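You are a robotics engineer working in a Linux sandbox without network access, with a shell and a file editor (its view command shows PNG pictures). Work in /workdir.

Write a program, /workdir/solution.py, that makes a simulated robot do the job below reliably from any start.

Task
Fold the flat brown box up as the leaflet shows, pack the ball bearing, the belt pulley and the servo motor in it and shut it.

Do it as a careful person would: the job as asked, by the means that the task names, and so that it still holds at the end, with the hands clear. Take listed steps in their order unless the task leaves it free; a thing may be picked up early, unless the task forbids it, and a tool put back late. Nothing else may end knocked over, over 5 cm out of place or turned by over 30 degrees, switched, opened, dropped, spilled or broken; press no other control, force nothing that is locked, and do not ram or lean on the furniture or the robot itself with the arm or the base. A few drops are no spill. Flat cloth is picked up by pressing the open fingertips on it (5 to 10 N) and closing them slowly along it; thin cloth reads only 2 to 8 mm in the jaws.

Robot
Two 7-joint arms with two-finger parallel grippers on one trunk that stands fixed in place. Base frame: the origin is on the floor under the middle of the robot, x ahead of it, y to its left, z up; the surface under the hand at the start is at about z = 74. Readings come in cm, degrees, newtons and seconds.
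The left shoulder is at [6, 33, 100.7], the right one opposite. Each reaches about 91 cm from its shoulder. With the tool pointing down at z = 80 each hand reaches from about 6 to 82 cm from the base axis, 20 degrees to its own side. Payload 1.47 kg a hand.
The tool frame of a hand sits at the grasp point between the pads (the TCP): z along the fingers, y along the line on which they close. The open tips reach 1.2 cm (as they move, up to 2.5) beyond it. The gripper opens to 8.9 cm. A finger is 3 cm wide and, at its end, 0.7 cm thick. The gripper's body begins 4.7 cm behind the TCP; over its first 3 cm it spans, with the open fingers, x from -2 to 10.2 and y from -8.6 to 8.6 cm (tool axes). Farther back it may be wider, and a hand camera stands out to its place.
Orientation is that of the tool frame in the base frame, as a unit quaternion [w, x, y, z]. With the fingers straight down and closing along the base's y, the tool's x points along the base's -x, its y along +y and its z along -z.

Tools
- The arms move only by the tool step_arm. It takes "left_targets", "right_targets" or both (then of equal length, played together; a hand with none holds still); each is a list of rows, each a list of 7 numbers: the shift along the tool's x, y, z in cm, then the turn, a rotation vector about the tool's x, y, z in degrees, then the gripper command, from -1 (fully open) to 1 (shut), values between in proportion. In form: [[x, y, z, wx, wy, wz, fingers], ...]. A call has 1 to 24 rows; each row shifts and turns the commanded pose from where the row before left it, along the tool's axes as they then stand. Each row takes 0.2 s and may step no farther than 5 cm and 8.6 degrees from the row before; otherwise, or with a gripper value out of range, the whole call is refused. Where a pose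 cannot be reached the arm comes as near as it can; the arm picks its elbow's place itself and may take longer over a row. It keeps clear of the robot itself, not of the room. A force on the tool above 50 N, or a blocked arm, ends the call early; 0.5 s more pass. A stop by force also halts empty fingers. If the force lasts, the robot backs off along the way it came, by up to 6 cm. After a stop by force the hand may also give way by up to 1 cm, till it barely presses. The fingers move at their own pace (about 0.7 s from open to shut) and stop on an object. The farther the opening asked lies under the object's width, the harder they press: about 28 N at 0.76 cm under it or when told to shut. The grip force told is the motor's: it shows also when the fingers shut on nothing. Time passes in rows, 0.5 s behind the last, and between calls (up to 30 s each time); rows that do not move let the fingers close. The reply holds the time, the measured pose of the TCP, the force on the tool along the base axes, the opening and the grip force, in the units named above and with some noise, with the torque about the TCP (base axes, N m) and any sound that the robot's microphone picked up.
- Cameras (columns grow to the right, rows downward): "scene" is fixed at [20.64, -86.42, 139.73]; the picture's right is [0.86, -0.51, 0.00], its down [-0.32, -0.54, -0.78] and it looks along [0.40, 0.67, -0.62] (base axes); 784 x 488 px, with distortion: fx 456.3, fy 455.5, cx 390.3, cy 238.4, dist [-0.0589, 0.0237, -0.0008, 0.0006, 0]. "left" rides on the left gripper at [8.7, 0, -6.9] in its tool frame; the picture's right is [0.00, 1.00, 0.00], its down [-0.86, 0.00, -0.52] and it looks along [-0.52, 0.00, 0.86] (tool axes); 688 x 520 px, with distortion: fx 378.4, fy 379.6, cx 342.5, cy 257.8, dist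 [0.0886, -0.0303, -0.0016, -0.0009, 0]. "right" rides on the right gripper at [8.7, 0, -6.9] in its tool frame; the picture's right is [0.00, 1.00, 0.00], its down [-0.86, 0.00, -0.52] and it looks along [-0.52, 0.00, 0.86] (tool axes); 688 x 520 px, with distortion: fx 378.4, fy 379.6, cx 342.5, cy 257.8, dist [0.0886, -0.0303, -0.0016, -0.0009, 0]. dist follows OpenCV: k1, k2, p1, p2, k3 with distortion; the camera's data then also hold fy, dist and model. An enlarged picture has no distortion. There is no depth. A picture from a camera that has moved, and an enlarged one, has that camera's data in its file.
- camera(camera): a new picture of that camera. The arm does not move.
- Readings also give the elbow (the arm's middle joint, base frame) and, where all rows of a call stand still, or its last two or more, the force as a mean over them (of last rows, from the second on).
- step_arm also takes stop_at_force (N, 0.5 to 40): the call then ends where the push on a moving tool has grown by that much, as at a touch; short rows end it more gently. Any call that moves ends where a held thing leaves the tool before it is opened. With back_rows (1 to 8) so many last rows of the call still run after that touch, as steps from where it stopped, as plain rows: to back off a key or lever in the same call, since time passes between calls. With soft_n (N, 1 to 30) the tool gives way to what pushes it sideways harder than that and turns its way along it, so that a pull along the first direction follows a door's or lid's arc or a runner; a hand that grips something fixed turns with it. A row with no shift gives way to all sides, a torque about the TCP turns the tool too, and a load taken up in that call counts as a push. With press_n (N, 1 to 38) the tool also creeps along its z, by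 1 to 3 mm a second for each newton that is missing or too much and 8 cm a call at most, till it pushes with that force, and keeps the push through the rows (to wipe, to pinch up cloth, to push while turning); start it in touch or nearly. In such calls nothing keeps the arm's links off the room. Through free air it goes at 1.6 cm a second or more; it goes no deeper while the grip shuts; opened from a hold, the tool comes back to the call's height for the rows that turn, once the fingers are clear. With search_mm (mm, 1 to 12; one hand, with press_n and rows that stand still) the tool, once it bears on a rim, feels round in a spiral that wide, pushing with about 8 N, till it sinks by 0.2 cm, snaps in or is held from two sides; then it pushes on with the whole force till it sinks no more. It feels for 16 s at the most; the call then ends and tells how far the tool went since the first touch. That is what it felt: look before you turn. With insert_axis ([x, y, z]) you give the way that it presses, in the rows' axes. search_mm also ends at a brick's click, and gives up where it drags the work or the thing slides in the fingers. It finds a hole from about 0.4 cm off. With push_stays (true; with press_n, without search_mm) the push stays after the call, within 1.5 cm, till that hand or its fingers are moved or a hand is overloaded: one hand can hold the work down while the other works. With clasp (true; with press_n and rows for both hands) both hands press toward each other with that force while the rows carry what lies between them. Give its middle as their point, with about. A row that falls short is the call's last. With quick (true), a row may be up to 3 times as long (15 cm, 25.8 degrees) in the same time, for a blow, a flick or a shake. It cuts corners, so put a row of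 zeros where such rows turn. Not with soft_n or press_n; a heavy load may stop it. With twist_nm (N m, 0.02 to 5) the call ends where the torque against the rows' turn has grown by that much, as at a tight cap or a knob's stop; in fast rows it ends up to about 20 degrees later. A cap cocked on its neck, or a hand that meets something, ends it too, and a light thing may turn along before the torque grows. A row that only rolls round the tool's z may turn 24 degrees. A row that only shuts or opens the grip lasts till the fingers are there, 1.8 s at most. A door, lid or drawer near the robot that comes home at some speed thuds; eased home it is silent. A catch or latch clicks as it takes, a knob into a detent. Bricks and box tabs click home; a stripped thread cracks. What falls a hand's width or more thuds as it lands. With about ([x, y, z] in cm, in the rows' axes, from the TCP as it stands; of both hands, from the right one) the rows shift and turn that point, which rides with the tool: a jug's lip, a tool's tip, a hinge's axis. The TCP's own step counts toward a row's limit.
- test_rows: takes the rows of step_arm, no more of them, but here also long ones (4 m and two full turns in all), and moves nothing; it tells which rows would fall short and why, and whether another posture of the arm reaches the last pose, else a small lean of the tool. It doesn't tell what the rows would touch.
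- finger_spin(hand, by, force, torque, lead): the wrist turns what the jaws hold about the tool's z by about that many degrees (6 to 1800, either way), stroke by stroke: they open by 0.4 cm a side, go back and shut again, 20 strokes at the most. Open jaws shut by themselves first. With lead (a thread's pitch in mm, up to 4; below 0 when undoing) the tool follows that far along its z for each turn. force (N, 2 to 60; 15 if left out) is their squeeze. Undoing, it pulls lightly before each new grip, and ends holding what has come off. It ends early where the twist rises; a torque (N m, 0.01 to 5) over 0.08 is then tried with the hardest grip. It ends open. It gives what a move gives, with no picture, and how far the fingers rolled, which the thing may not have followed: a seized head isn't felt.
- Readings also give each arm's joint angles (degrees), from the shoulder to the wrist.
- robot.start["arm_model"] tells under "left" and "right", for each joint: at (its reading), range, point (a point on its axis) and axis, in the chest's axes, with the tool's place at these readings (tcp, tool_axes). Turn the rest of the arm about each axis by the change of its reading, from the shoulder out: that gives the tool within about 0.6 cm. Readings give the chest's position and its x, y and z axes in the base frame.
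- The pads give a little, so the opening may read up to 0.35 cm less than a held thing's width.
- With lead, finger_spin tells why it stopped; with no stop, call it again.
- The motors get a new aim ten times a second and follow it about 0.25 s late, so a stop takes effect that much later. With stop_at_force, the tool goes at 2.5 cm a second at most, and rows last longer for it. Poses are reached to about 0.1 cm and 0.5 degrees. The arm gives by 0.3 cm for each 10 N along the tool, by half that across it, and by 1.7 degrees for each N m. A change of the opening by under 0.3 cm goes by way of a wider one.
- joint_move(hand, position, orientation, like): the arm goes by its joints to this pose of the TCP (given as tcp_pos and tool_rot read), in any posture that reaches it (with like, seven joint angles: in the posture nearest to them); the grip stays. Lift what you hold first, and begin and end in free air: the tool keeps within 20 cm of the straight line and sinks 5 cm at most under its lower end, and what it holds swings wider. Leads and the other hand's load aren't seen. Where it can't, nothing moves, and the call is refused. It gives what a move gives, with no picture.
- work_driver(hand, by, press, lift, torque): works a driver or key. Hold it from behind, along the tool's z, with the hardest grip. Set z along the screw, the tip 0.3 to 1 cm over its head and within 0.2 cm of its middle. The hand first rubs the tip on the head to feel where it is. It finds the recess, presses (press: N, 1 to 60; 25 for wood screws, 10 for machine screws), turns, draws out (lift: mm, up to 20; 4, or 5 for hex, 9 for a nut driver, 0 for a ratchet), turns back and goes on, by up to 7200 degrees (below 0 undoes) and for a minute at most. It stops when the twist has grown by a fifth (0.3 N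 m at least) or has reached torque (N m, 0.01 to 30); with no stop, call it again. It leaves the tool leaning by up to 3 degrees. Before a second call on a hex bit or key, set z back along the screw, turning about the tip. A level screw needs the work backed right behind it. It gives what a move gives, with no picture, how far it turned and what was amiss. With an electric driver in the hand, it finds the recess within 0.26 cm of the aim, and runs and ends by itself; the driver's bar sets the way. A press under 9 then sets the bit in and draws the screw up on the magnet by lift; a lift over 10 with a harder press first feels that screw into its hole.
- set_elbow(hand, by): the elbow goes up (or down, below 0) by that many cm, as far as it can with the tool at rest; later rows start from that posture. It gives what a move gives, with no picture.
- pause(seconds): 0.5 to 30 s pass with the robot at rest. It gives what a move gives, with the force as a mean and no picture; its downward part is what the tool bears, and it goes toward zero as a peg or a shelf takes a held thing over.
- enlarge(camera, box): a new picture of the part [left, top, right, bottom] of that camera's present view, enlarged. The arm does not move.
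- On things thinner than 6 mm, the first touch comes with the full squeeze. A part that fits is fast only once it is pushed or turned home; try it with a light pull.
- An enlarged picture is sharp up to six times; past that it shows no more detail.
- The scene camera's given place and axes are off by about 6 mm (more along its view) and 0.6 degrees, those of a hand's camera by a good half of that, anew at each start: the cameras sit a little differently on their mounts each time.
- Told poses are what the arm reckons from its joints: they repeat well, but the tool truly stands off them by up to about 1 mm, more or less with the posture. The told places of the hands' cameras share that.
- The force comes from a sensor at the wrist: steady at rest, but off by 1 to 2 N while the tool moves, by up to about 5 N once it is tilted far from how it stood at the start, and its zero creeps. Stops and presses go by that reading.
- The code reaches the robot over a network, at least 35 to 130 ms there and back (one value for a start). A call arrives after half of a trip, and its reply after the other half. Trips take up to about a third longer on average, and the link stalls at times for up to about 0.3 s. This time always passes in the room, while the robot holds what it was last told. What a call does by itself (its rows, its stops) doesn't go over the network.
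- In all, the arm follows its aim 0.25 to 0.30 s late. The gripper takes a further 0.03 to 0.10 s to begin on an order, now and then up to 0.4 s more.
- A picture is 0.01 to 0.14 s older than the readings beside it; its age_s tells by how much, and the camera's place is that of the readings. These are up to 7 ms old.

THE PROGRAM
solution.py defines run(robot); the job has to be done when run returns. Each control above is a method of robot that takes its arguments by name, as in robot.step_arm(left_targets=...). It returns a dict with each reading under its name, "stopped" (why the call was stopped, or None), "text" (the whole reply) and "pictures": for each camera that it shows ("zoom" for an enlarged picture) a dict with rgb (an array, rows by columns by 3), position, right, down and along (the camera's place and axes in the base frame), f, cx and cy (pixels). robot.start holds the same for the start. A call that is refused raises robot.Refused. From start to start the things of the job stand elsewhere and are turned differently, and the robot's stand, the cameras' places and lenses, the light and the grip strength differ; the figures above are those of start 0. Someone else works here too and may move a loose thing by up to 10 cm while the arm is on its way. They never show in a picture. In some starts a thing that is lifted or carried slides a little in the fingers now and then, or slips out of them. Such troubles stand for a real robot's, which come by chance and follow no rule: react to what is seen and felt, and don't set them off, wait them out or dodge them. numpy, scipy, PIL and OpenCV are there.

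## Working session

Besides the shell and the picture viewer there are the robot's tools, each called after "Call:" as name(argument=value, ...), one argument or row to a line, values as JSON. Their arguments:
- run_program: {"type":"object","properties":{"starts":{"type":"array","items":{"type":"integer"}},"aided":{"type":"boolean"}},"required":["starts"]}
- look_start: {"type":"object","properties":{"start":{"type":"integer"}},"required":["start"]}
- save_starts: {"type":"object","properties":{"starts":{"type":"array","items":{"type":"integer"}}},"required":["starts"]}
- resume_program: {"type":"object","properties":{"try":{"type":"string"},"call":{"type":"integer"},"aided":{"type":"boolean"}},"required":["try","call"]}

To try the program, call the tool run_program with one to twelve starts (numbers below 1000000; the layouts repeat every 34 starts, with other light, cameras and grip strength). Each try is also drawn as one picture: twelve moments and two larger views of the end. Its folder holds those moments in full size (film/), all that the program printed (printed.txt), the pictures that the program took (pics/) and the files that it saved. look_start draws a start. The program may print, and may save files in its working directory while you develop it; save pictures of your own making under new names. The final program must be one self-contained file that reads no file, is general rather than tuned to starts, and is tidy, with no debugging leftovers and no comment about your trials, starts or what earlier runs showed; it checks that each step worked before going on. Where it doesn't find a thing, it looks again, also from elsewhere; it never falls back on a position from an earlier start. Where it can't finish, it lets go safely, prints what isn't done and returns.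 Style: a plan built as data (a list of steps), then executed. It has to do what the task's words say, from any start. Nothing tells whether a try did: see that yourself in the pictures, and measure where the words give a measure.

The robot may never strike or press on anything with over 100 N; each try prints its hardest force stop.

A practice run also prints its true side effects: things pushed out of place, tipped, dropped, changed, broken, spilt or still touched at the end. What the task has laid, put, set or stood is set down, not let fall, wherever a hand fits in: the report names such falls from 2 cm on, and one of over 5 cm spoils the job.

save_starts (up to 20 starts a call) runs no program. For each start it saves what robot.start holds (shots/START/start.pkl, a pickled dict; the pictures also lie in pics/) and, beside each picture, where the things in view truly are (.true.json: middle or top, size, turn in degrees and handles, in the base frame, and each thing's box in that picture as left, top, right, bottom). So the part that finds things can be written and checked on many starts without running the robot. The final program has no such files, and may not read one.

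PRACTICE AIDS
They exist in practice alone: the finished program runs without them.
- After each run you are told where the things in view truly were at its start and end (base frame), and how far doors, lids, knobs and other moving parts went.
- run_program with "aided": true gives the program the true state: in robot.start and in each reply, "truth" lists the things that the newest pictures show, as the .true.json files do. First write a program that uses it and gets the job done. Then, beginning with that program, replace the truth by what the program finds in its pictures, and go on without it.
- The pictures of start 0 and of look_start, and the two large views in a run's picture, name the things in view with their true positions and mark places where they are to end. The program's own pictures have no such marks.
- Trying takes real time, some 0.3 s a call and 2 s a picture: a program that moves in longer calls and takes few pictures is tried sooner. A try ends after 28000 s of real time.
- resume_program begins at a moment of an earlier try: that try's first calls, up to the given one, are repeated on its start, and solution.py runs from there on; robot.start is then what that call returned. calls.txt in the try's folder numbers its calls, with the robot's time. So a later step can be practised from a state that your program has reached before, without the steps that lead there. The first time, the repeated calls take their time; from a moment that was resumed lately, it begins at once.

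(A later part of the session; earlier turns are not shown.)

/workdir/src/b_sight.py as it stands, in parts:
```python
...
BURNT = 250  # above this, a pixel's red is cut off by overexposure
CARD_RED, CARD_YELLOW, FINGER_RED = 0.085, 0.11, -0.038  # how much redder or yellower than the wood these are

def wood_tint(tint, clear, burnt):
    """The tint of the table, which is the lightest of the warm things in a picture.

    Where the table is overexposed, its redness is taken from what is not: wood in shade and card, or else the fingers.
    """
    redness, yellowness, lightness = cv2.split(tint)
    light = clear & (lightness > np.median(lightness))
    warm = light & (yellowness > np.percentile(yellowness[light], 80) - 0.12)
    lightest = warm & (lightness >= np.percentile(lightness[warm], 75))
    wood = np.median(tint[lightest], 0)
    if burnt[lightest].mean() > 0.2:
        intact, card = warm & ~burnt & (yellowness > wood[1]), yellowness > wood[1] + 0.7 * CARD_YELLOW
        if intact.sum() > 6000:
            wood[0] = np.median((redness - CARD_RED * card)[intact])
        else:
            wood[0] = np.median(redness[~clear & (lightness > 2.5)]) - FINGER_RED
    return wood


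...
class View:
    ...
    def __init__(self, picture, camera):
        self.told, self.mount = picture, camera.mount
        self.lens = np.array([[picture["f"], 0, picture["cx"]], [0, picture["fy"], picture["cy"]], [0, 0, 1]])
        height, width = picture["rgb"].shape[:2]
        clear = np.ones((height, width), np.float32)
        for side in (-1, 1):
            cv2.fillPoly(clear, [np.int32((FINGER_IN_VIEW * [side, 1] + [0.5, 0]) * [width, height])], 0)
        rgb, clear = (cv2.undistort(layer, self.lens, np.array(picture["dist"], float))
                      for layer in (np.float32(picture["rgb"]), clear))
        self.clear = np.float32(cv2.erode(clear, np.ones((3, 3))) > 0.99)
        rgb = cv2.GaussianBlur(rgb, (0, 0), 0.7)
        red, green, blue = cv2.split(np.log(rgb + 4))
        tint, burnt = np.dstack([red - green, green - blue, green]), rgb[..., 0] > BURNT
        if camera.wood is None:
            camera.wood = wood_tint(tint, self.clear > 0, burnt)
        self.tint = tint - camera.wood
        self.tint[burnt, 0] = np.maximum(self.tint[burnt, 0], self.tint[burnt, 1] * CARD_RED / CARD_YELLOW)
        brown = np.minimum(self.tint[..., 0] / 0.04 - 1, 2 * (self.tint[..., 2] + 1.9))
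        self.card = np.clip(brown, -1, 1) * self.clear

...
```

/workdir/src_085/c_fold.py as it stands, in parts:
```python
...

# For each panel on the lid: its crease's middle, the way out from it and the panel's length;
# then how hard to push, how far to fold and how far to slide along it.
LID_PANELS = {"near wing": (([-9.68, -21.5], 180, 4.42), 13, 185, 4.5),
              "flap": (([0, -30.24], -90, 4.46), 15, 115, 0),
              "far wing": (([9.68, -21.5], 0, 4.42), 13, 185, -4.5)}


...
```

View /workdir/v_show.png

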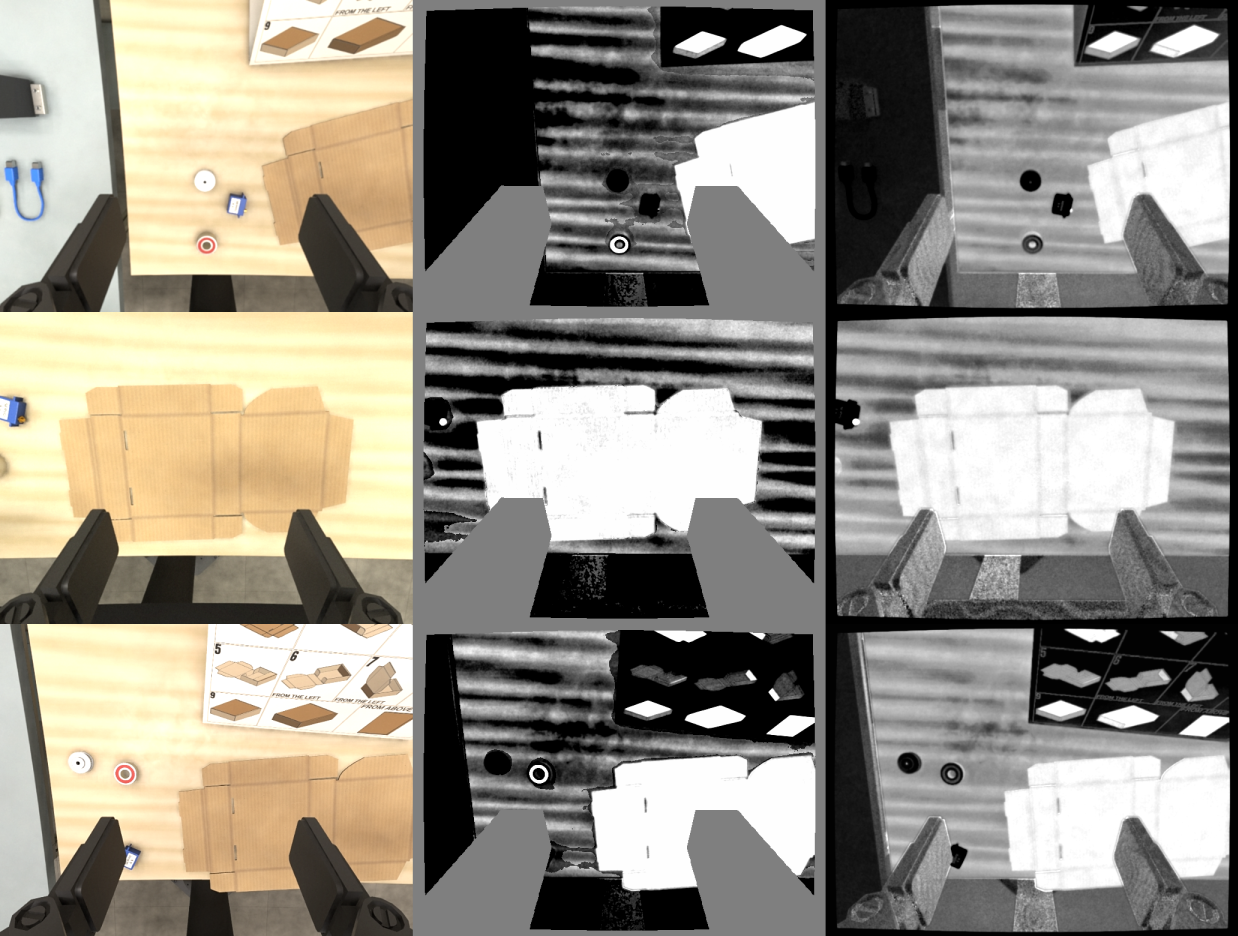

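```bash
cd /workdir; for d in runs/08[45]_*; do sed -n '/^== 11/,/^== 12/p' $d/log.txt | grep -A1 -m1 'Wf=1[5-7][0-9]' | grep -o ' R\[[^]]*\]F\[[^]]*\]\|Wf=[0-9]*' | sed 's/R\[[^]]*\]//' | tr '\n' ' '; echo; done | head -24
python - <<'E'
s=open('src/b_sight.py').read()
s=s.replace("self.tint[burnt, 1] * CARD_RED / CARD_YELLOW)","self.tint[burnt, 1] - GRAIN_YELLOW)")
s=s.replace("CARD_RED, CARD_YELLOW, FINGER_RED = 0.085, 0.11, -0.038  # how much redder or yellower than the wood these are",
"CARD_RED, FINGER_RED, GRAIN_YELLOW = 0.085, -0.038, 0.05  # how much redder or yellower these are than light wood")
s=s.replace("yellowness > wood[1] + 0.7 * CARD_YELLOW","yellowness > wood[1] + 1.5 * GRAIN_YELLOW")
open('src/b_sight.py','w').write(s)
E
python dev/gain.py src 262 085_start1[3-6],085_start231 | cut -c1-330; python dev/gain.py src 0 085_start197
```

```text
 F[-0.2 0.7 4.4] Wf=170  F[-2.8 1.0 10.2] Wf=172 
 F[-0.5 1.0 4.2] Wf=172  F[-3.4 0.7 11.5] 
 F[-0.2 0.9 4.1] Wf=170  F[-2.4 0.7 9.3] Wf=172 

 F[-0.1 1.2 4.0] Wf=170  F[-3.8 1.0 11.6] Wf=172 
 F[0.4 1.3 4.0] Wf=168  F[-3.6 0.8 11.5] Wf=172 
 F[0.8 0.9 3.9] Wf=169  F[-3.0 1.6 11.3] Wf=172 
 F[0.7 0.7 3.8] Wf=170  F[-2.3 0.7 11.5] Wf=172 
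 F[0.2 -0.1 4.0] Wf=170  F[-3.3 0.5 11.5] Wf=172 
 F[0.2 0.8 3.8] Wf=171  F[-3.2 0.7 12.2] Wf=172 
 F[-0.0 1.3 3.6] Wf=171  F[-3.3 0.9 10.7] Wf=172 
 F[0.2 1.0 4.1] Wf=172  F[-3.1 0.8 12.6] 
 F[-0.8 0.5 4.4] Wf=172  F[-4.7 0.4 12.9] 
 F[-0.6 2.0 3.8] Wf=171  F[-2.5 1.7 9.6] Wf=172 
 F[0.3 1.2 3.8] Wf=169  F[-2.9 1.1 10.8] Wf=172 
 F[0.7 1.1 4.0] Wf=172  F[-2.9 0.9 11.8] 
 F[-1.3 0.2 2.8] Wf=171  F[-4.4 -0.2 9.3] Wf=172 
 F[0.8 0.8 4.1] Wf=170  F[-3.3 0.8 11.6] Wf=172 
 F[-1.0 1.7 4.4] Wf=170  F[-3.6 1.4 11.4] Wf=172 
 F[0.3 1.5 4.3] Wf=171  F[-3.5 1.0 12.0] Wf=172 
 F[-0.5 0.1 4.7] Wf=171  F[-3.2 -0.0 12.0] Wf=172 

 F[-0.4 1.5 3.5] Wf=171  F[-3.5 1.3 11.1] Wf=172 
085_start139 0.082,0.120 0.090,0.135 place 51.0 bare 20146
085_start142 0.090,0.171 0.126,0.263 place 51.0 bare 14988; s1 share 0.51 d 0.06 -0.11 0.2 ; s2 share 0.79 d 0.13 -0.14 -0.2 ; s4 share 0.78 d 0.03 -0.22 -0.1 ; s5 share 0.67 d 0.02 -0.23 -0.4 ; s10 share 0.78 d 0.05 -0.13 -0.7 ; s12 belt pulley off 52.4 0
085_start145 0.092,0.163 0.131,0.232 place 51.0 bare 15151
085_start151 0.093,0.171 0.106,0.221 place 51.0 bare 16722
085_start156 0.067,0.166 0.082,0.187 place 50.0 bare 16373
085_start157 0.113,0.230 0.088,0.223 place 54.5 bare 8838; s1 share 0.63 d 0.27 0.02 -0.1 ; s2L servo motor off 1.6 174; s2 share 0.71 d 0.13 -0.12 0.1 ; s4 share 0.58 d 0.04 -0.25 0.3 ; s5 share 0.53 d -0.03 -0.16 -0.1 ; s7 share 0.75 d 0.14 -0.21 0.2 ; s13L servo motor off 1.1 96
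085_start163 0.117,0.157 0.116,0.262 place 47.5 bare 15997; s1 share 0.80 d 0.02 -0.36 0.5 ; s5 share 0.77 d -0.15 -0.15 0.3 
085_start166 0.108,0.154 0.078,0.167 place 51.0 bare 17737; s0 share 0.98 d -0.03 -0.63 0.3 ; s2 share 0.78 d -0.13 -0.11 0.2 ; s4 share 0.69 d -0.54 -0.43 0.4 
085_start169 0.093,0.181 0.098,0.192 place 51.0 bare 20296
085_start231 0.105,0.184 0.099,0.204 place 47.5 bare 14865; s12L servo motor off 1.7 1
share [0.51 0.76 0.98] err [0.15 0.34 0.63] yaw [0.28 0.84 0.96]
085_start197 0.129,0.264 0.122,0.262 place 47.0 bare 15444
share [0.92 0.92 0.95] err [0.26 0.37 0.38] yaw [0.4  0.44 0.45]
```

```bash
cd /workdir; cp -r src /tmp/srcA; rm -rf srcA; cp -r src srcA; python - <<'E'
s=open('srcA/b_sight.py').read()
a="np.maximum(self.tint[burnt, 0], self.tint[burnt, 1] - GRAIN_YELLOW)"
assert a in s
s=s.replace(a,"self.tint[burnt, 0] / 2 + self.tint[burnt, 1] - 0.7 * GRAIN_YELLOW").replace("self.tint[burnt, 0] = self.tint[burnt, 0] / 2 + self.tint[burnt, 1] - 0.7 * GRAIN_YELLOW","self.tint[burnt, 0] = np.maximum(self.tint[burnt, 0], self.tint[burnt, 0] / 2 + self.tint[burnt, 1] - 0.025)")
open('srcA/b_sight.py','w').write(s)
E
python dev/gain.py srcA 262 085_start1[3-6],085_start231 | cut -c1-330; python dev/gain.py srcA 0 085_start197
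```

```text
085_start139 0.082,0.120 0.090,0.135 place 51.0 bare 20146
085_start142 0.090,0.171 0.126,0.263 place 51.0 bare 14989; s12 belt pulley off 52.4 0
085_start145 0.092,0.163 0.131,0.232 place 51.0 bare 15151
085_start151 0.093,0.171 0.106,0.221 place 51.0 bare 16722; s0 share 0.71 d 0.09 -0.17 -0.4 
085_start156 0.067,0.166 0.082,0.187 place 50.0 bare 16373
085_start157 0.113,0.230 0.088,0.223 place 54.5 bare 8838; s1 share 0.76 d 0.35 0.10 -0.0 ; s2L servo motor off 1.6 174; s5 share 0.67 d -0.00 -0.17 0.1 ; s13L servo motor off 1.1 96
085_start163 0.117,0.157 0.116,0.262 place 47.5 bare 15997
085_start166 0.108,0.154 0.078,0.167 place 51.0 bare 17737; s0 share 0.92 d -0.03 -0.63 0.2 
085_start169 0.093,0.181 0.098,0.192 place 51.0 bare 20296
085_start231 0.105,0.184 0.099,0.204 place 47.5 bare 14865; s12L servo motor off 1.7 1
share [0.67 0.88 0.98] err [0.14 0.28 0.63] yaw [0.27 0.83 0.97]
085_start197 0.129,0.264 0.122,0.262 place 47.0 bare 15444
share [0.99 0.99 0.99] err [0.18 0.28 0.29] yaw [0.35 0.35 0.35]
```

```bash
cd /workdir; rm -rf srcA; python - <<'E'
s=open('src/b_sight.py').read()
a="        self.tint[burnt, 0] = np.maximum(self.tint[burnt, 0], self.tint[burnt, 1] - GRAIN_YELLOW)\n"
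assert a in s
s=s.replace(a,'''        least_red, yellowness, _ = self.tint[burnt].T  # where red is cut off, card still shows by being yellower
        self.tint[burnt, 0] = np.maximum(least_red, yellowness + (least_red - GRAIN_YELLOW) / 2)
''')
open('src/b_sight.py','w').write(s)
s=open('src/c_fold.py').read()
a='''# For each panel on the lid: its crease's middle, the way out from it and the panel's length;
# then how hard to push, how far to fold and how far to slide along it.
LID_PANELS = {"near wing": (([-9.68, -21.5], 180, 4.42), 13, 185, 4.5),
              "flap": (([0, -30.24], -90, 4.46), 15, 115, 0),
              "far wing": (([9.68, -21.5], 0, 4.42), 13, 185, -4.5)}
'''
assert a in s
s=s.replace(a,'''# For each panel on the lid: its crease's middle, the way out from it, the panel's length and the hand's yaw;
# then how hard to push, how far to fold and how far to slide along it.
LID_PANELS = {"near wing": (([-9.68, -21.5], 180, 4.42, 170), 13, 180, 4.5),
              "flap": (([0, -30.24], -90, 4.46, -90), 15, 115, 0),
              "far wing": (([9.68, -21.5], 0, 4.42, 0), 13, 185, -4.5)}
''')
open('src/c_fold.py','w').write(s)
E
./mk.sh "0,99,None,4"; sed -n '/^BURNT/,/^    def eye/p' src/b_sight.py; python dev/gain.py src 0 085_start197
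```

```text
BURNT = 250  # above this, a pixel's red is cut off by overexposure
CARD_RED, FINGER_RED, GRAIN_YELLOW = 0.085, -0.038, 0.05  # how much redder or yellower these are than light wood


def wood_tint(tint, clear, burnt):
    """The tint of the table, which is the lightest of the warm things in a picture.

    Where the table is overexposed, its redness is taken from what is not: wood in shade and card, or else the fingers.
    """
    redness, yellowness, lightness = cv2.split(tint)
    light = clear & (lightness > np.median(lightness))
    warm = light & (yellowness > np.percentile(yellowness[light], 80) - 0.12)
    lightest = warm & (lightness >= np.percentile(lightness[warm], 75))
    wood = np.median(tint[lightest], 0)
    if burnt[lightest].mean() > 0.2:
        intact, card = warm & ~burnt & (yellowness > wood[1]), yellowness > wood[1] + 1.5 * GRAIN_YELLOW
        if intact.sum() > 6000:
            wood[0] = np.median((redness - CARD_RED * card)[intact])
        else:
            wood[0] = np.median(redness[~clear & (lightness > 2.5)]) - FINGER_RED
    return wood


class Camera:
    """What is known of a hand's camera: how it sits on its mount, and in what colour it shows the table's wood."""

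    def __init__(self):
        self.mount, self.wood, self.calibrated = np.zeros(6), None, False


class View:
    """An undistorted picture from a hand's camera, taken with the jaws wide open.

    `tint` holds how red, how yellow and how light each pixel is, measured from the wood.
    `card` tells whether a pixel shows the box, from -1 (no) to 1 (yes).
    """

    def __init__(self, picture, camera):
        self.told, self.mount = picture, camera.mount
        self.lens = np.array([[picture["f"], 0, picture["cx"]], [0, picture["fy"], picture["cy"]], [0, 0, 1]])
        height, width = picture["rgb"].shape[:2]
        clear = np.ones((height, width), np.float32)
        for side in (-1, 1):
            cv2.fillPoly(clear, [np.int32((FINGER_IN_VIEW * [side, 1] + [0.5, 0]) * [width, height])], 0)
        rgb, clear = (cv2.undistort(layer, self.lens, np.array(picture["dist"], float))
                      for layer in (np.float32(picture["rgb"]), clear))
        self.clear = np.float32(cv2.erode(clear, np.ones((3, 3))) > 0.99)
        rgb = cv2.GaussianBlur(rgb, (0, 0), 0.7)
        red, green, blue = cv2.split(np.log(rgb + 4))
        tint, burnt = np.dstack([red - green, green - blue, green]), rgb[..., 0] > BURNT
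        if camera.wood is None:
            camera.wood = wood_tint(tint, self.clear > 0, burnt)
        self.tint = tint - camera.wood
        least_red, yellowness, _ = self.tint[burnt].T  # where red is cut off, card still shows by being yellower
        self.tint[burnt, 0] = np.maximum(least_red, yellowness + (least_red - GRAIN_YELLOW) / 2)
        brown = np.minimum(self.tint[..., 0] / 0.04 - 1, 2 * (self.tint[..., 2] + 1.9))
        self.card = np.clip(brown, -1, 1) * self.clear

    def eye(self, mount=None):
085_start197 0.129,0.264 0.122,0.262 place 47.0 bare 15444
share [0.99 0.99 0.99] err [0.18 0.28 0.29] yaw [0.35 0.35 0.35]
```

Call:
run_program(
  starts=[197,163,350,388,334,341,265,356],
  aided=true,
)

```text
start 197: the program ran to its end; ended at 830 s after 380 calls; force stops 0; side effects: none; picture: runs/091_start197/film.png
truly, at the start (base frame, cm): flat brown box middle [51.0, -12.5, 74.1], turned -176.0 degrees; ball bearing middle [63.2, 18.8, 74.9], turned 99.0 degrees; flat brown box inside top [51.0, -12.6, 74.3], turned -176.0 degrees; belt pulley middle [65.4, 27.9, 74.9], turned -109.0 degrees; servo motor middle [44.2, 19.4, 74.9], turned -26.0 degrees; flat brown box back wall middle [51.9, -23.8, 74.1], turned to -0.0 degrees (shut 90.0, open 0.0); flat brown box left back ear middle [64.6, -22.7, 74.1], turned to 0.0 degrees (shut 90.0, open 0.0); flat brown box lid middle [52.7, -34.5, 74.1], turned to 0.0 degrees (shut 90.0, open 0.0); flat brown box left side middle [63.8, -11.5, 74.1], turned to 0.0 degrees (shut 90.0, open 0.0); flat brown box left lid wing middle [64.5, -34.0, 74.1], turned to 0.0 degrees (shut 90.0, open 0.0); flat brown box right back ear middle [39.1, -24.7, 74.1], turned to 0.0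 degrees (shut 90.0, open 0.0); flat brown box right side middle [38.2, -13.5, 74.1], turned to -0.0 degrees (shut 90.0, open 0.0); flat brown box right lid wing middle [41.0, -35.8, 74.1], turned to 0.0 degrees (shut 90.0, open 0.0); box leaflet middle [81.5, -19.0, 87.3], turned -95.0 degrees; flat brown box inner wall middle [49.7, 4.7, 74.1], turned to -0.0 degrees (shut 90.0, open 0.0); flat brown box front wall middle [50.1, -1.2, 74.1], turned to -0.0 degrees (shut 90.0, open 0.0)
truly, at the end (base frame, cm): flat brown box middle [47.2, -6.0, 74.1], turned 180.0 degrees; servo motor middle [53.0, -4.7, 75.2], turned -1.0 degrees; flat brown box wall top middle [47.2, 2.3, 79.5], turned to 79.5 degrees (shut 90.0, open 0.0); flat brown box front wall middle [47.2, 2.7, 76.8], turned to 89.6 degrees (shut 90.0, open 0.0); flat brown box inner wall middle [47.2, 1.9, 77.0], turned to 99.6 degrees (shut 90.0, open 0.0); flat brown box lid flap middle [47.2, 1.6, 76.9], turned to 89.3 degrees (shut 90.0, open 0.0); flat brown box back wall middle [47.1, -14.7, 76.8], turned to 90.1 degrees (shut 90.0, open 0.0); flat brown box lid middle [47.2, -6.5, 79.3], turned to 90.9 degrees (shut 90.0, open 0.0); flat brown box right lid wing middle [37.5, -6.2, 77.2], turned to 91.2 degrees (shut 90.0, open 0.0); flat brown box right side middle [37.0, -6.0, 76.8], turned to 89.3 degrees (shut 90.0, open 0.0); blue plug middle [62.6, 52.6, 74.7], turned -93.0 degrees; flat brown box left lid wing middle [56.8, -6.2, 77.2], turned to 92.7 degrees (shut 90.0, open 0.0); flat brown box left side middle [57.4, -6.1, 76.8], turned to 89.3 degrees (shut 90.0, open 0.0)
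truly, parts that move: flat brown box back wall turns from 90 (shut) to 0 (open) degrees: -0 at the start, -1.6 to 90.5 on the way, 90.1 at the end; flat brown box left back ear turns from 90 (shut) to 0 (open) degrees: 0 at the start, -9.7 to 152.1 on the way, 89.7 at the end; flat brown box lid turns from 90 (shut) to 0 (open) degrees: 0 at the start, -0.5 to 90.9 on the way, 90.9 at the end; flat brown box left side turns from 90 (shut) to 0 (open) degrees: 0 at the start, 0 to 139.8 on the way, 89.3 at the end; flat brown box left lid wing turns from 90 (shut) to 0 (open) degrees: 0 at the start, 0 to 172 on the way, 92.7 at the end; flat brown box right back ear turns from 90 (shut) to 0 (open) degrees: 0 at the start, -24.3 to 152.2 on the way, 89.7 at the end; flat brown box right side turns from 90 (shut) to 0 (open) degrees: -0 at the start, -0 to 145.9 on the way, 89.3 at the end; flat brown box right lid wing turns from 90 (shut) to 0 (open) degrees: 0 at the start, -1.3 to 172 on the way, 91.2 at the end

start 163: the program ran to its end; ended at 825 s after 380 calls; force stops 0; side effects: none; picture: runs/091_start163/film.png
truly, at the start (base frame, cm): flat brown box middle [51.0, -12.5, 74.1], turned -176.0 degrees; ball bearing middle [63.2, 18.7, 74.9], turned 99.0 degrees; flat brown box inside top [51.0, -12.7, 74.3], turned -176.0 degrees; belt pulley middle [65.4, 27.9, 74.9], turned -109.0 degrees; servo motor middle [44.2, 19.4, 74.9], turned -26.0 degrees; flat brown box right side middle [38.2, -13.5, 74.1], turned to -0.0 degrees (shut 90.0, open 0.0); flat brown box front wall middle [50.1, -1.2, 74.1], turned to -0.0 degrees (shut 90.0, open 0.0); flat brown box right front ear middle [37.4, -2.3, 74.1], turned to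 -0.0 degrees (shut 90.0, open 0.0); flat brown box back wall middle [51.9, -23.8, 74.1], turned to -0.0 degrees (shut 90.0, open 0.0); flat brown box right back ear middle [39.1, -24.7, 74.1], turned to 0.0 degrees (shut 90.0, open 0.0); flat brown box wall top middle [49.9, 1.8, 74.1], turned to -0.0 degrees (shut 90.0, open 0.0); flat brown box inner wall middle [49.7, 4.7, 74.1], turned to -0.0 degrees (shut 90.0, open 0.0); flat brown box left side middle [63.8, -11.5, 74.1], turned to 0.0 degrees (shut 90.0, open 0.0); flat brown box left front ear middle [62.9, -0.3, 74.1], turned to -0.0 degrees (shut 90.0, open 0.0); flat brown box left back ear middle [64.6, -22.7, 74.1], turned to 0.0 degrees (shut 90.0, open 0.0); flat brown box lid middle [52.7, -34.6, 74.1], turned to 0.0 degrees (shut 90.0, open 0.0)
truly, at the end (base frame, cm): flat brown box middle [47.7, -6.1, 74.1], turned 180.0 degrees; servo motor middle [53.1, -5.0, 75.2], turned -3.0 degrees; flat brown box wall top middle [47.8, 2.3, 79.5], turned to 79.3 degrees (shut 90.0, open 0.0); flat brown box front wall middle [47.8, 2.6, 76.8], turned to 89.6 degrees (shut 90.0, open 0.0); flat brown box inner wall middle [47.8, 1.9, 77.0], turned to 99.8 degrees (shut 90.0, open 0.0); flat brown box lid flap middle [47.8, 1.6, 77.0], turned to 89.6 degrees (shut 90.0, open 0.0); flat brown box back wall middle [47.7, -14.7, 76.8], turned to 90.1 degrees (shut 90.0, open 0.0); flat brown box lid middle [47.7, -6.6, 79.3], turned to 90.6 degrees (shut 90.0, open 0.0); flat brown box right lid wing middle [38.1, -6.2, 77.3], turned to 91.9 degrees (shut 90.0, open 0.0); flat brown box right side middle [37.5, -6.0, 76.8], turned to 89.3 degrees (shut 90.0, open 0.0); blue plug middle [62.6, 52.6, 74.7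], turned -93.0 degrees; flat brown box left lid wing middle [57.4, -6.3, 77.3], turned to 92.3 degrees (shut 90.0, open 0.0); flat brown box left side middle [57.9, -6.1, 76.8], turned to 89.3 degrees (shut 90.0, open 0.0)
truly, parts that move: flat brown box right side turns from 90 (shut) to 0 (open) degrees: -0 at the start, -0 to 145.9 on the way, 89.3 at the end; flat brown box front wall turns from 90 (shut) to 0 (open) degrees: -0 at the start, -0.1 to 93.7 on the way, 89.6 at the end; flat brown box right front ear turns from 90 (shut) to 0 (open) degrees: -0 at the start, -24.4 to 151.4 on the way, 89.6 at the end; flat brown box back wall turns from 90 (shut) to 0 (open) degrees: -0 at the start, -1.7 to 90.5 on the way, 90.1 at the end; flat brown box right back ear turns from 90 (shut) to 0 (open) degrees: 0 at the start, -24.3 to 151.6 on the way, 89.7 at the end; flat brown box wall top turns from 90 (shut) to 0 (open) degrees: -0 at the start, -0 to 98 on the way, 79.3 at the end; flat brown box inner wall turns from 90 (shut) to 0 (open) degrees: -0 at the start, -0 to 106.3 on the way, 99.8 at the end; flat brown box left side turns from 90 (shut) to 0 (open) degrees: 0 at the start, 0 to 139.8 on the way, 89.3 at the end

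start 350: the program ran to its end; ended at 872 s after 395 calls; force stops 0; side effects: none; picture: runs/091_start350/film.png
truly, at the start (base frame, cm): flat brown box middle [48.0, -6.3, 74.1], turned 165.0 degrees; ball bearing middle [37.7, 19.7, 74.9], turned -92.0 degrees; flat brown box inside top [47.9, -6.5, 74.3], turned 165.0 degrees; belt pulley middle [55.7, 17.9, 74.9], turned -55.0 degrees; servo motor middle [64.8, 21.0, 74.9], turned 146.0 degrees; flat brown box back wall middle [45.0, -17.2, 74.1], turned to -0.0 degrees (shut 90.0, open 0.0); flat brown box right back ear middle [32.7, -13.8, 74.1], turned to 0.0 degrees (shut 90.0, open 0.0); flat brown box right side middle [35.6, -2.9, 74.1], turned to 0.0 degrees (shut 90.0, open 0.0); flat brown box lid middle [42.1, -27.6, 74.1], turned to 0.0 degrees (shut 90.0, open 0.0); flat brown box left back ear middle [57.3, -20.6, 74.1], turned to 0.0 degrees (shut 90.0, open 0.0); flat brown box left side middle [60.3, -9.7, 74.1], turned to 0.0 degrees (shut 90.0, open 0.0); flat brown box inner wall middle [52.6, 10.3, 74.1], turned to -0.0 degrees (shut 90.0, open 0.0); flat brown box right lid wing middle [30.7, -24.9, 74.1], turned to 0.0 degrees (shut 90.0, open 0.0); flat brown box right front ear middle [38.6, 7.9, 74.1], turned to -0.0 degrees (shut 90.0, open 0.0); flat brown box front wall middle [51.0, 4.6, 74.1], turned to -0.0 degrees (shut 90.0, open 0.0); flat brown box wall top middle [51.8, 7.5, 74.1], turned to -0.0 degrees (shut 90.0, open 0.0)
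truly, at the end (base frame, cm): flat brown box middle [51.3, -6.1, 74.1], turned 179.0 degrees; servo motor middle [57.4, -3.6, 75.2], turned 180.0 degrees; flat brown box wall top middle [51.4, 2.2, 79.5], turned to 80.8 degrees (shut 90.0, open 0.0); flat brown box front wall middle [51.4, 2.5, 76.8], turned to 89.5 degrees (shut 90.0, open 0.0); flat brown box inner wall middle [51.4, 1.8, 77.0], turned to 98.3 degrees (shut 90.0, open 0.0); flat brown box lid flap middle [51.4, 1.5, 76.8], turned to 88.9 degrees (shut 90.0, open 0.0); flat brown box back wall middle [51.3, -14.8, 76.8], turned to 90.0 degrees (shut 90.0, open 0.0); flat brown box lid middle [51.3, -6.6, 79.3], turned to 91.3 degrees (shut 90.0, open 0.0); flat brown box right lid wing middle [41.7, -6.3, 77.2], turned to 92.1 degrees (shut 90.0, open 0.0); flat brown box right side middle [41.2, -6.0, 76.8], turned to 89.4 degrees (shut 90.0, open 0.0); flat brown box left lid wing middle [61.0, -6.4, 77.2], turned to 92.3 degrees (shut 90.0, open 0.0); flat brown box left side middle [61.5, -6.3, 76.8], turned to 89.4 degrees (shut 90.0, open 0.0); blue plug middle [57.6, 57.6, 74.7], turned -93.0 degrees
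truly, parts that move: flat brown box back wall turns from 90 (shut) to 0 (open) degrees: -0 at the start, -1.8 to 90.5 on the way, 90 at the end; flat brown box right back ear turns from 90 (shut) to 0 (open) degrees: 0 at the start, -23.7 to 151.9 on the way, 89.6 at the end; flat brown box right side turns from 90 (shut) to 0 (open) degrees: 0 at the start, 0 to 145.6 on the way, 89.4 at the end; flat brown box lid turns from 90 (shut) to 0 (open) degrees: 0 at the start, -0.5 to 91.3 on the way, 91.3 at the end; flat brown box left back ear turns from 90 (shut) to 0 (open) degrees: 0 at the start, -10.7 to 152.1 on the way, 89.6 at the end; flat brown box left side turns from 90 (shut) to 0 (open) degrees: 0 at the start, 0 to 140.3 on the way, 89.4 at the end; flat brown box inner wall turns from 90 (shut) to 0 (open) degrees: -0 at the start, -0 to 106 on the way, 98.3 at the end; flat brown box right lid wing turns from 90 (shut) to 0 (open) degrees: 0 at the start, 0 to 172 on the way, 92.1 at the end

start 388: the program ran to its end; ended at 898 s after 413 calls; force stops 0; side effects: none; picture: runs/091_start388/film.png
truly, at the start (base frame, cm): flat brown box middle [61.7, -18.1, 74.1], turned 176.0 degrees; ball bearing middle [65.8, 26.4, 74.9], turned 0.0 degrees; flat brown box inside top [61.7, -18.2, 74.3], turned 176.0 degrees; belt pulley middle [61.1, 13.3, 74.9], turned -143.0 degrees; servo motor middle [70.9, 10.0, 74.9], turned -163.0 degrees; flat brown box right side middle [48.9, -17.3, 74.1], turned to -0.0 degrees (shut 90.0, open 0.0); flat brown box right back ear middle [48.2, -28.5, 74.1], turned to 0.0 degrees (shut 90.0, open 0.0); flat brown box right front ear middle [49.6, -6.0, 74.1], turned to -0.0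 degrees (shut 90.0, open 0.0); flat brown box inner wall middle [62.8, -0.8, 74.1], turned to -0.0 degrees (shut 90.0, open 0.0); flat brown box wall top middle [62.6, -3.8, 74.1], turned to -0.0 degrees (shut 90.0, open 0.0); flat brown box back wall middle [61.0, -29.4, 74.1], turned to -0.0 degrees (shut 90.0, open 0.0); flat brown box front wall middle [62.4, -6.8, 74.1], turned to -0.0 degrees (shut 90.0, open 0.0); flat brown box right lid wing middle [48.6, -39.7, 74.1], turned to 0.0 degrees (shut 90.0, open 0.0); blue plug middle [72.6, 52.6, 74.7], turned -93.0 degrees; flat brown box lid middle [60.3, -40.1, 74.1], turned to 0.0 degrees (shut 90.0, open 0.0); flat brown box left front ear middle [75.2, -7.6, 74.1], turned to -0.0 degrees (shut 90.0, open 0.0)
truly, at the end (base frame, cm): flat brown box middle [54.9, -6.0, 74.1], turned 179.0 degrees; servo motor middle [60.8, -4.7, 75.2], turned 178.0 degrees; flat brown box wall top middle [55.0, 2.4, 79.5], turned to 80.9 degrees (shut 90.0, open 0.0); flat brown box front wall middle [55.0, 2.7, 76.8], turned to 89.5 degrees (shut 90.0, open 0.0); flat brown box inner wall middle [55.0, 2.0, 77.0], turned to 98.2 degrees (shut 90.0, open 0.0); flat brown box lid flap middle [55.0, 1.7, 77.0], turned to 89.5 degrees (shut 90.0, open 0.0); flat brown box back wall middle [54.8, -14.6, 76.8], turned to 90.1 degrees (shut 90.0, open 0.0); flat brown box lid middle [54.9, -6.5, 79.3], turned to 90.7 degrees (shut 90.0, open 0.0); flat brown box right lid wing middle [45.2, -6.0, 77.3], turned to 91.8 degrees (shut 90.0, open 0.0); flat brown box right side middle [44.7, -5.8, 76.8], turned to 89.3 degrees (shut 90.0, open 0.0); flat brown box left lid wing middle [64.5, -6.3, 77.3], turned to 91.5 degrees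 (shut 90.0, open 0.0); flat brown box left side middle [65.1, -6.1, 76.8], turned to 89.3 degrees (shut 90.0, open 0.0)
truly, parts that move: flat brown box right side turns from 90 (shut) to 0 (open) degrees: -0 at the start, -0 to 145.6 on the way, 89.3 at the end; flat brown box right back ear turns from 90 (shut) to 0 (open) degrees: 0 at the start, -23.8 to 152.2 on the way, 89.7 at the end; flat brown box right front ear turns from 90 (shut) to 0 (open) degrees: -0 at the start, -23.8 to 151.2 on the way, 89.6 at the end; flat brown box inner wall turns from 90 (shut) to 0 (open) degrees: -0 at the start, -0.1 to 108.5 on the way, 98.2 at the end; flat brown box wall top turns from 90 (shut) to 0 (open) degrees: -0 at the start, -0 to 98.3 on the way, 80.9 at the end; flat brown box back wall turns from 90 (shut) to 0 (open) degrees: -0 at the start, -1.8 to 90.5 on the way, 90.1 at the end; flat brown box front wall turns from 90 (shut) to 0 (open) degrees: -0 at the start, -0 to 93.8 on the way, 89.5 at the end; flat brown box right lid wing turns from 90 (shut) to 0 (open) degrees: 0 at the start, -1.4 to 172 on the way, 91.8 at the end

start 334: the program ran to its end; ended at 975 s after 460 calls; force stops 0; side effects: none; picture: runs/091_start334/film.png
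truly, at the start (base frame, cm): flat brown box middle [47.3, -16.0, 74.1], turned 170.0 degrees; ball bearing middle [48.2, 11.5, 74.9], turned -48.0 degrees; flat brown box inside top [47.3, -16.1, 74.3], turned 170.0 degrees; belt pulley middle [54.2, 18.7, 74.9], turned 175.0 degrees; servo motor middle [39.6, 19.2, 74.9], turned 147.0 degrees; flat brown box right side middle [34.7, -13.7, 74.1], turned to 0.0 degrees (shut 90.0, open 0.0); flat brown box front wall middle [49.3, -4.8, 74.1], turned to -0.0 degrees (shut 90.0, open 0.0); flat brown box inner wall middle [50.3, 1.0, 74.1], turned to -0.0 degrees (shut 90.0, open 0.0); flat brown box wall top middle [49.8, -1.9, 74.1], turned to -0.0 degrees (shut 90.0, open 0.0); flat brown box back wall middle [45.3, -27.1, 74.1], turned to -0.0 degrees (shut 90.0, open 0.0); flat brown box right front ear middle [36.6, -2.7, 74.1], turned to -0.0 degrees (shut 90.0, open 0.0); flat brown box right back ear middle [32.7, -24.8, 74.1], turned to 0.0 degrees (shut 90.0, open 0.0); flat brown box left side middle [59.9, -18.2, 74.1], turned to 0.0 degrees (shut 90.0, open 0.0); flat brown box left front ear middle [61.9, -7.1, 74.1], turned to -0.0 degrees (shut 90.0, open 0.0); flat brown box left back ear middle [58.0, -29.3, 74.1], turned to 0.0 degrees (shut 90.0, open 0.0); flat brown box lid middle [43.5, -37.7, 74.1], turned to 0.0 degrees (shut 90.0, open 0.0)
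truly, at the end (base frame, cm): flat brown box middle [51.4, -5.9, 74.1], turned 180.0 degrees; ball bearing middle [45.8, -4.8, 75.2], turned -43.0 degrees; flat brown box inside top [51.4, -6.0, 74.3], turned 180.0 degrees; belt pulley middle [51.2, -7.3, 75.2], turned -171.0 degrees; servo motor middle [57.5, -4.7, 75.2], turned -61.0 degrees; flat brown box wall top middle [51.4, 2.5, 79.5], turned to 80.5 degrees (shut 90.0, open 0.0); flat brown box front wall middle [51.4, 2.8, 76.8], turned to 89.5 degrees (shut 90.0, open 0.0); flat brown box inner wall middle [51.4, 2.1, 77.0], turned to 98.6 degrees (shut 90.0, open 0.0); flat brown box lid flap middle [51.4, 1.8, 77.0], turned to 89.3 degrees (shut 90.0, open 0.0); blue plug middle [57.6, 47.6, 74.7], turned -93.0 degrees; flat brown box back wall middle [51.3, -14.5, 76.8], turned to 90.0 degrees (shut 90.0, open 0.0); flat brown box right back ear middle [44.1, -14.1, 76.8], turned to 89.6 degrees (shut 90.0, open 0.0); flat brown box lid middle [51.4, -6.4, 79.3], turned to 90.9 degrees (shut 90.0, open 0.0); flat brown box right lid wing middle [41.7, -6.0, 77.3], turned to 91.6 degrees (shut 90.0, open 0.0); flat brown box right side middle [41.2, -5.8, 76.8], turned to 89.3 degrees (shut 90.0, open 0.0); flat brown box left lid wing middle [61.0, -6.1, 77.3], turned to 91.9 degrees (shut 90.0, open 0.0)
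truly, parts that move: flat brown box right side turns from 90 (shut) to 0 (open) degrees: 0 at the start, 0 to 145.7 on the way, 89.3 at the end; flat brown box front wall turns from 90 (shut) to 0 (open) degrees: -0 at the start, -0.1 to 94.3 on the way, 89.5 at the end; flat brown box inner wall turns from 90 (shut) to 0 (open) degrees: -0 at the start, -0 to 109.6 on the way, 98.6 at the end; flat brown box wall top turns from 90 (shut) to 0 (open) degrees: -0 at the start, -0 to 98.1 on the way, 80.5 at the end; flat brown box back wall turns from 90 (shut) to 0 (open) degrees: -0 at the start, -1.7 to 90.5 on the way, 90 at the end; flat brown box right front ear turns from 90 (shut) to 0 (open) degrees: -0 at the start, -23.7 to 151.9 on the way, 89.6 at the end; flat brown box right back ear turns from 90 (shut) to 0 (open) degrees: 0 at the start, -23.7 to 151.6 on the way, 89.6 at the end; flat brown box left side turns from 90 (shut) to 0 (open) degrees: 0 at the start, 0 to 140.5 on the way, 89.3 at the end

start 341: the program ran to its end; ended at 901 s after 411 calls; force stops 0; side effects: none; picture: runs/091_start341/film.png
truly, at the start (base frame, cm): flat brown box middle [55.8, -27.1, 74.1], turned -176.0 degrees; ball bearing middle [46.9, 18.7, 74.9], turned -112.0 degrees; flat brown box inside top [55.8, -27.3, 74.3], turned -176.0 degrees; belt pulley middle [60.0, 9.9, 74.9], turned 75.0 degrees; servo motor middle [77.6, 13.3, 74.9], turned -85.0 degrees; flat brown box right back ear middle [43.7, -39.2, 74.1], turned to 0.0 degrees (shut 90.0, open 0.0); flat brown box right side middle [43.0, -27.9, 74.1], turned to 0.0 degrees (shut 90.0, open 0.0); flat brown box back wall middle [56.5, -38.4, 74.1], turned to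 -0.0 degrees (shut 90.0, open 0.0); flat brown box right lid wing middle [45.5, -50.3, 74.1], turned to 0.0 degrees (shut 90.0, open 0.0); flat brown box lid middle [57.2, -49.2, 74.1], turned to 0.0 degrees (shut 90.0, open 0.0); blue plug middle [62.6, 47.6, 74.7], turned -93.0 degrees; flat brown box right front ear middle [42.3, -16.7, 74.1], turned to -0.0 degrees (shut 90.0, open 0.0); flat brown box front wall middle [55.1, -15.8, 74.1], turned to -0.0 degrees (shut 90.0, open 0.0); flat brown box left back ear middle [69.3, -37.5, 74.1], turned to 0.0 degrees (shut 90.0, open 0.0); flat brown box left side middle [68.6, -26.3, 74.1], turned to 0.0 degrees (shut 90.0, open 0.0); flat brown box wall top middle [54.9, -12.8, 74.1], turned to -0.0 degrees (shut 90.0, open 0.0)
truly, at the end (base frame, cm): servo motor middle [57.4, -3.7, 75.2], turned -91.0 degrees; flat brown box wall top middle [51.4, 2.2, 79.5], turned to 81.0 degrees (shut 90.0, open 0.0); flat brown box front wall middle [51.4, 2.5, 76.8], turned to 89.5 degrees (shut 90.0, open 0.0); flat brown box inner wall middle [51.4, 1.8, 76.9], turned to 98.1 degrees (shut 90.0, open 0.0); flat brown box lid flap middle [51.4, 1.5, 76.8], turned to 88.9 degrees (shut 90.0, open 0.0); flat brown box back wall middle [51.2, -14.8, 76.8], turned to 90.1 degrees (shut 90.0, open 0.0); blue plug middle [62.6, 47.6, 74.7], turned -93.0 degrees; flat brown box lid middle [51.3, -6.6, 79.3], turned to 91.3 degrees (shut 90.0, open 0.0); flat brown box right lid wing middle [41.7, -6.2, 77.2], turned to 91.5 degrees (shut 90.0, open 0.0); flat brown box right side middle [41.1, -6.0, 76.8], turned to 89.4 degrees (shut 90.0, open 0.0); flat brown box left lid wing middle [60.9, -6.5, 77.2], turned to 92.6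 degrees (shut 90.0, open 0.0); flat brown box left side middle [61.5, -6.3, 76.8], turned to 89.4 degrees (shut 90.0, open 0.0)
truly, parts that move: flat brown box right back ear turns from 90 (shut) to 0 (open) degrees: 0 at the start, -21.9 to 151.8 on the way, 89.7 at the end; flat brown box right side turns from 90 (shut) to 0 (open) degrees: 0 at the start, 0 to 144.9 on the way, 89.4 at the end; flat brown box back wall turns from 90 (shut) to 0 (open) degrees: -0 at the start, -1.6 to 90.5 on the way, 90.1 at the end; flat brown box right lid wing turns from 90 (shut) to 0 (open) degrees: 0 at the start, 0 to 172 on the way, 91.5 at the end; flat brown box lid turns from 90 (shut) to 0 (open) degrees: 0 at the start, -0.5 to 91.3 on the way, 91.3 at the end; flat brown box right front ear turns from 90 (shut) to 0 (open) degrees: -0 at the start, -22 to 151.5 on the way, 89.6 at the end; flat brown box front wall turns from 90 (shut) to 0 (open) degrees: -0 at the start, -0 to 94.6 on the way, 89.5 at the end; flat brown box left back ear turns from 90 (shut) to 0 (open) degrees: 0 at the start, -8.4 to 151.8 on the way, 89.7 at the end

start 265: the program ran to its end; ended at 881 s after 405 calls; force stops 0; side effects: none; picture: runs/091_start265/film.png
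truly, at the start (base frame, cm): flat brown box middle [51.0, -12.5, 74.1], turned -176.0 degrees; ball bearing middle [63.2, 18.8, 74.9], turned 99.0 degrees; flat brown box inside top [51.0, -12.6, 74.3], turned -176.0 degrees; belt pulley middle [65.4, 27.9, 74.9], turned -109.0 degrees; servo motor middle [44.2, 19.4, 74.9], turned -26.0 degrees; flat brown box right side middle [38.2, -13.5, 74.1], turned to -0.0 degrees (shut 90.0, open 0.0); flat brown box right back ear middle [39.1, -24.7, 74.1], turned to 0.0 degrees (shut 90.0, open 0.0); flat brown box back wall middle [51.9, -23.8, 74.1], turned to -0.0 degrees (shut 90.0, open 0.0); flat brown box right front ear middle [37.4, -2.2, 74.1], turned to -0.0 degrees (shut 90.0, open 0.0); flat brown box front wall middle [50.1, -1.2, 74.1], turned to -0.0 degrees (shut 90.0, open 0.0); flat brown box wall top middle [49.9, 1.8, 74.1], turned to -0.0 degrees (shut 90.0, open 0.0); flat brown box inner wall middle [49.7, 4.7, 74.1], turned to -0.0 degrees (shut 90.0, open 0.0); flat brown box left side middle [63.8, -11.5, 74.1], turned to 0.0 degrees (shut 90.0, open 0.0); flat brown box right lid wing middle [41.0, -35.8, 74.1], turned to 0.0 degrees (shut 90.0, open 0.0); flat brown box lid middle [52.7, -34.5, 74.1], turned to 0.0 degrees (shut 90.0, open 0.0); flat brown box left back ear middle [64.6, -22.7, 74.1], turned to 0.0 degrees (shut 90.0, open 0.0)
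truly, at the end (base frame, cm): flat brown box middle [47.0, -5.6, 74.1], turned 179.0 degrees; servo motor middle [52.8, -4.3, 75.2], turned -1.0 degrees; flat brown box wall top middle [47.1, 2.8, 79.5], turned to 79.4 degrees (shut 90.0, open 0.0); flat brown box front wall middle [47.1, 3.1, 76.8], turned to 89.6 degrees (shut 90.0, open 0.0); flat brown box inner wall middle [47.1, 2.4, 77.0], turned to 99.7 degrees (shut 90.0, open 0.0); flat brown box lid flap middle [47.1, 2.1, 76.9], turned to 89.3 degrees (shut 90.0, open 0.0); flat brown box back wall middle [46.9, -14.2, 76.8], turned to 90.2 degrees (shut 90.0, open 0.0); flat brown box lid middle [47.0, -6.0, 79.3], turned to 90.9 degrees (shut 90.0, open 0.0); flat brown box right lid wing middle [37.3, -5.6, 77.2], turned to 91.1 degrees (shut 90.0, open 0.0); flat brown box right side middle [36.8, -5.4, 76.8], turned to 89.3 degrees (shut 90.0, open 0.0); flat brown box left lid wing middle [56.7, -5.9, 77.2], turned to 90.9 degrees (shut 90.0, open 0.0); flat brown box left side middle [57.2, -5.7, 76.8], turned to 89.3 degrees (shut 90.0, open 0.0)
truly, parts that move: flat brown box right side turns from 90 (shut) to 0 (open) degrees: -0 at the start, -0 to 144.6 on the way, 89.3 at the end; flat brown box right back ear turns from 90 (shut) to 0 (open) degrees: 0 at the start, -20.9 to 151.4 on the way, 89.7 at the end; flat brown box back wall turns from 90 (shut) to 0 (open) degrees: -0 at the start, -1.6 to 90.5 on the way, 90.2 at the end; flat brown box right front ear turns from 90 (shut) to 0 (open) degrees: -0 at the start, -20.9 to 151.4 on the way, 89.6 at the end; flat brown box front wall turns from 90 (shut) to 0 (open) degrees: -0 at the start, -0.1 to 93.1 on the way, 89.6 at the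 end; flat brown box wall top turns from 90 (shut) to 0 (open) degrees: -0 at the start, -0 to 97.4 on the way, 79.4 at the end; flat brown box inner wall turns from 90 (shut) to 0 (open) degrees: -0 at the start, -0 to 109.3 on the way, 99.7 at the end; flat brown box left side turns from 90 (shut) to 0 (open) degrees: 0 at the start, 0 to 139.4 on the way, 89.3 at the end

start 356: the program ran to its end; ended at 957 s after 432 calls; force stops 0; side effects: none; picture: runs/091_start356/film.png
truly, at the start (base frame, cm): flat brown box middle [56.2, -25.4, 74.1], turned -169.0 degrees; ball bearing middle [64.5, 20.1, 74.9], turned -42.0 degrees; flat brown box inside top [56.3, -25.5, 74.3], turned -169.0 degrees; belt pulley middle [77.2, 25.0, 74.9], turned -141.0 degrees; servo motor middle [74.0, -4.9, 74.9], turned -159.0 degrees; blue plug middle [67.6, 52.6, 74.7], turned -93.0 degrees; flat brown box right front ear middle [41.5, -16.8, 74.1], turned to -0.0 degrees (shut 90.0, open 0.0); flat brown box right side middle [43.7, -27.9, 74.1], turned to -0.0 degrees (shut 90.0, open 0.0); flat brown box front wall middle [54.0, -14.3, 74.1], turned to -0.0 degrees (shut 90.0, open 0.0); flat brown box right back ear middle [45.9, -38.9, 74.1], turned to 0.0 degrees (shut 90.0, open 0.0); flat brown box wall top middle [53.4, -11.3, 74.1], turned to -0.0 degrees (shut 90.0, open 0.0); flat brown box inner wall middle [52.9, -8.5, 74.1], turned to -0.0 degrees (shut 90.0, open 0.0); flat brown box back wall middle [58.4, -36.5, 74.1], turned to -0.0 degrees (shut 90.0, open 0.0); flat brown box right lid wing middle [49.1, -49.7, 74.1], turned to 0.0 degrees (shut 90.0, open 0.0); flat brown box left front ear middle [66.6, -11.8, 74.1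], turned to -0.0 degrees (shut 90.0, open 0.0); flat brown box left side middle [68.8, -22.9, 74.1], turned to 0.0 degrees (shut 90.0, open 0.0)
truly, at the end (base frame, cm): flat brown box middle [50.8, -5.4, 74.1], turned 179.0 degrees; ball bearing middle [45.1, -4.3, 75.2], turned -27.0 degrees; belt pulley middle [50.6, -6.8, 75.2], turned -139.0 degrees; servo motor middle [56.2, -4.6, 75.2], turned 179.0 degrees; flat brown box wall top middle [50.9, 2.9, 79.5], turned to 80.8 degrees (shut 90.0, open 0.0); flat brown box front wall middle [50.9, 3.2, 76.8], turned to 89.5 degrees (shut 90.0, open 0.0); flat brown box inner wall middle [50.9, 2.5, 77.0], turned to 98.3 degrees (shut 90.0, open 0.0); flat brown box lid flap middle [50.9, 2.2, 77.0], turned to 89.6 degrees (shut 90.0, open 0.0); flat brown box left front ear middle [58.2, 2.8, 76.8], turned to 89.6 degrees (shut 90.0, open 0.0); flat brown box back wall middle [50.6, -14.1, 76.8], turned to 90.1 degrees (shut 90.0, open 0.0); flat brown box lid middle [50.8, -5.9, 79.3], turned to 90.6 degrees (shut 90.0, open 0.0); flat brown box right lid wing middle [41.1, -5.4, 77.3], turned to 91.3 degrees (shut 90.0, open 0.0); flat brown box right side middle [40.6, -5.3, 76.8], turned to 89.3 degrees (shut 90.0, open 0.0); flat brown box left lid wing middle [60.4, -5.8, 77.3], turned to 92.1 degrees (shut 90.0, open 0.0); flat brown box left side middle [61.0, -5.6, 76.8], turned to 89.3 degrees (shut 90.0, open 0.0); blue plug middle [67.6, 52.6, 74.7], turned -93.0 degrees
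truly, parts that move: flat brown box right front ear turns from 90 (shut) to 0 (open) degrees: -0 at the start, -21.8 to 151.6 on the way, 89.6 at the end; flat brown box right side turns from 90 (shut) to 0 (open) degrees: -0 at the start, -0 to 144.8 on the way, 89.3 at the end; flat brown box front wall turns from 90 (shut) to 0 (open) degrees: -0 at the start, -0 to 94.3 on the way, 89.5 at the end; flat brown box right back ear turns from 90 (shut) to 0 (open) degrees: 0 at the start, -21.7 to 151.1 on the way, 89.7 at the end; flat brown box wall top turns from 90 (shut) to 0 (open) degrees: -0 at the start, -0 to 98.6 on the way, 80.8 at the end; flat brown box inner wall turns from 90 (shut) to 0 (open) degrees: -0 at the start, -0 to 107.2 on the way, 98.3 at the end; flat brown box back wall turns from 90 (shut) to 0 (open) degrees: -0 at the start, -1.7 to 90.5 on the way, 90.1 at the end; flat brown box right lid wing turns from 90 (shut) to 0 (open) degrees: 0 at the start, -2.9 to 172 on the way, 91.3 at the end
```

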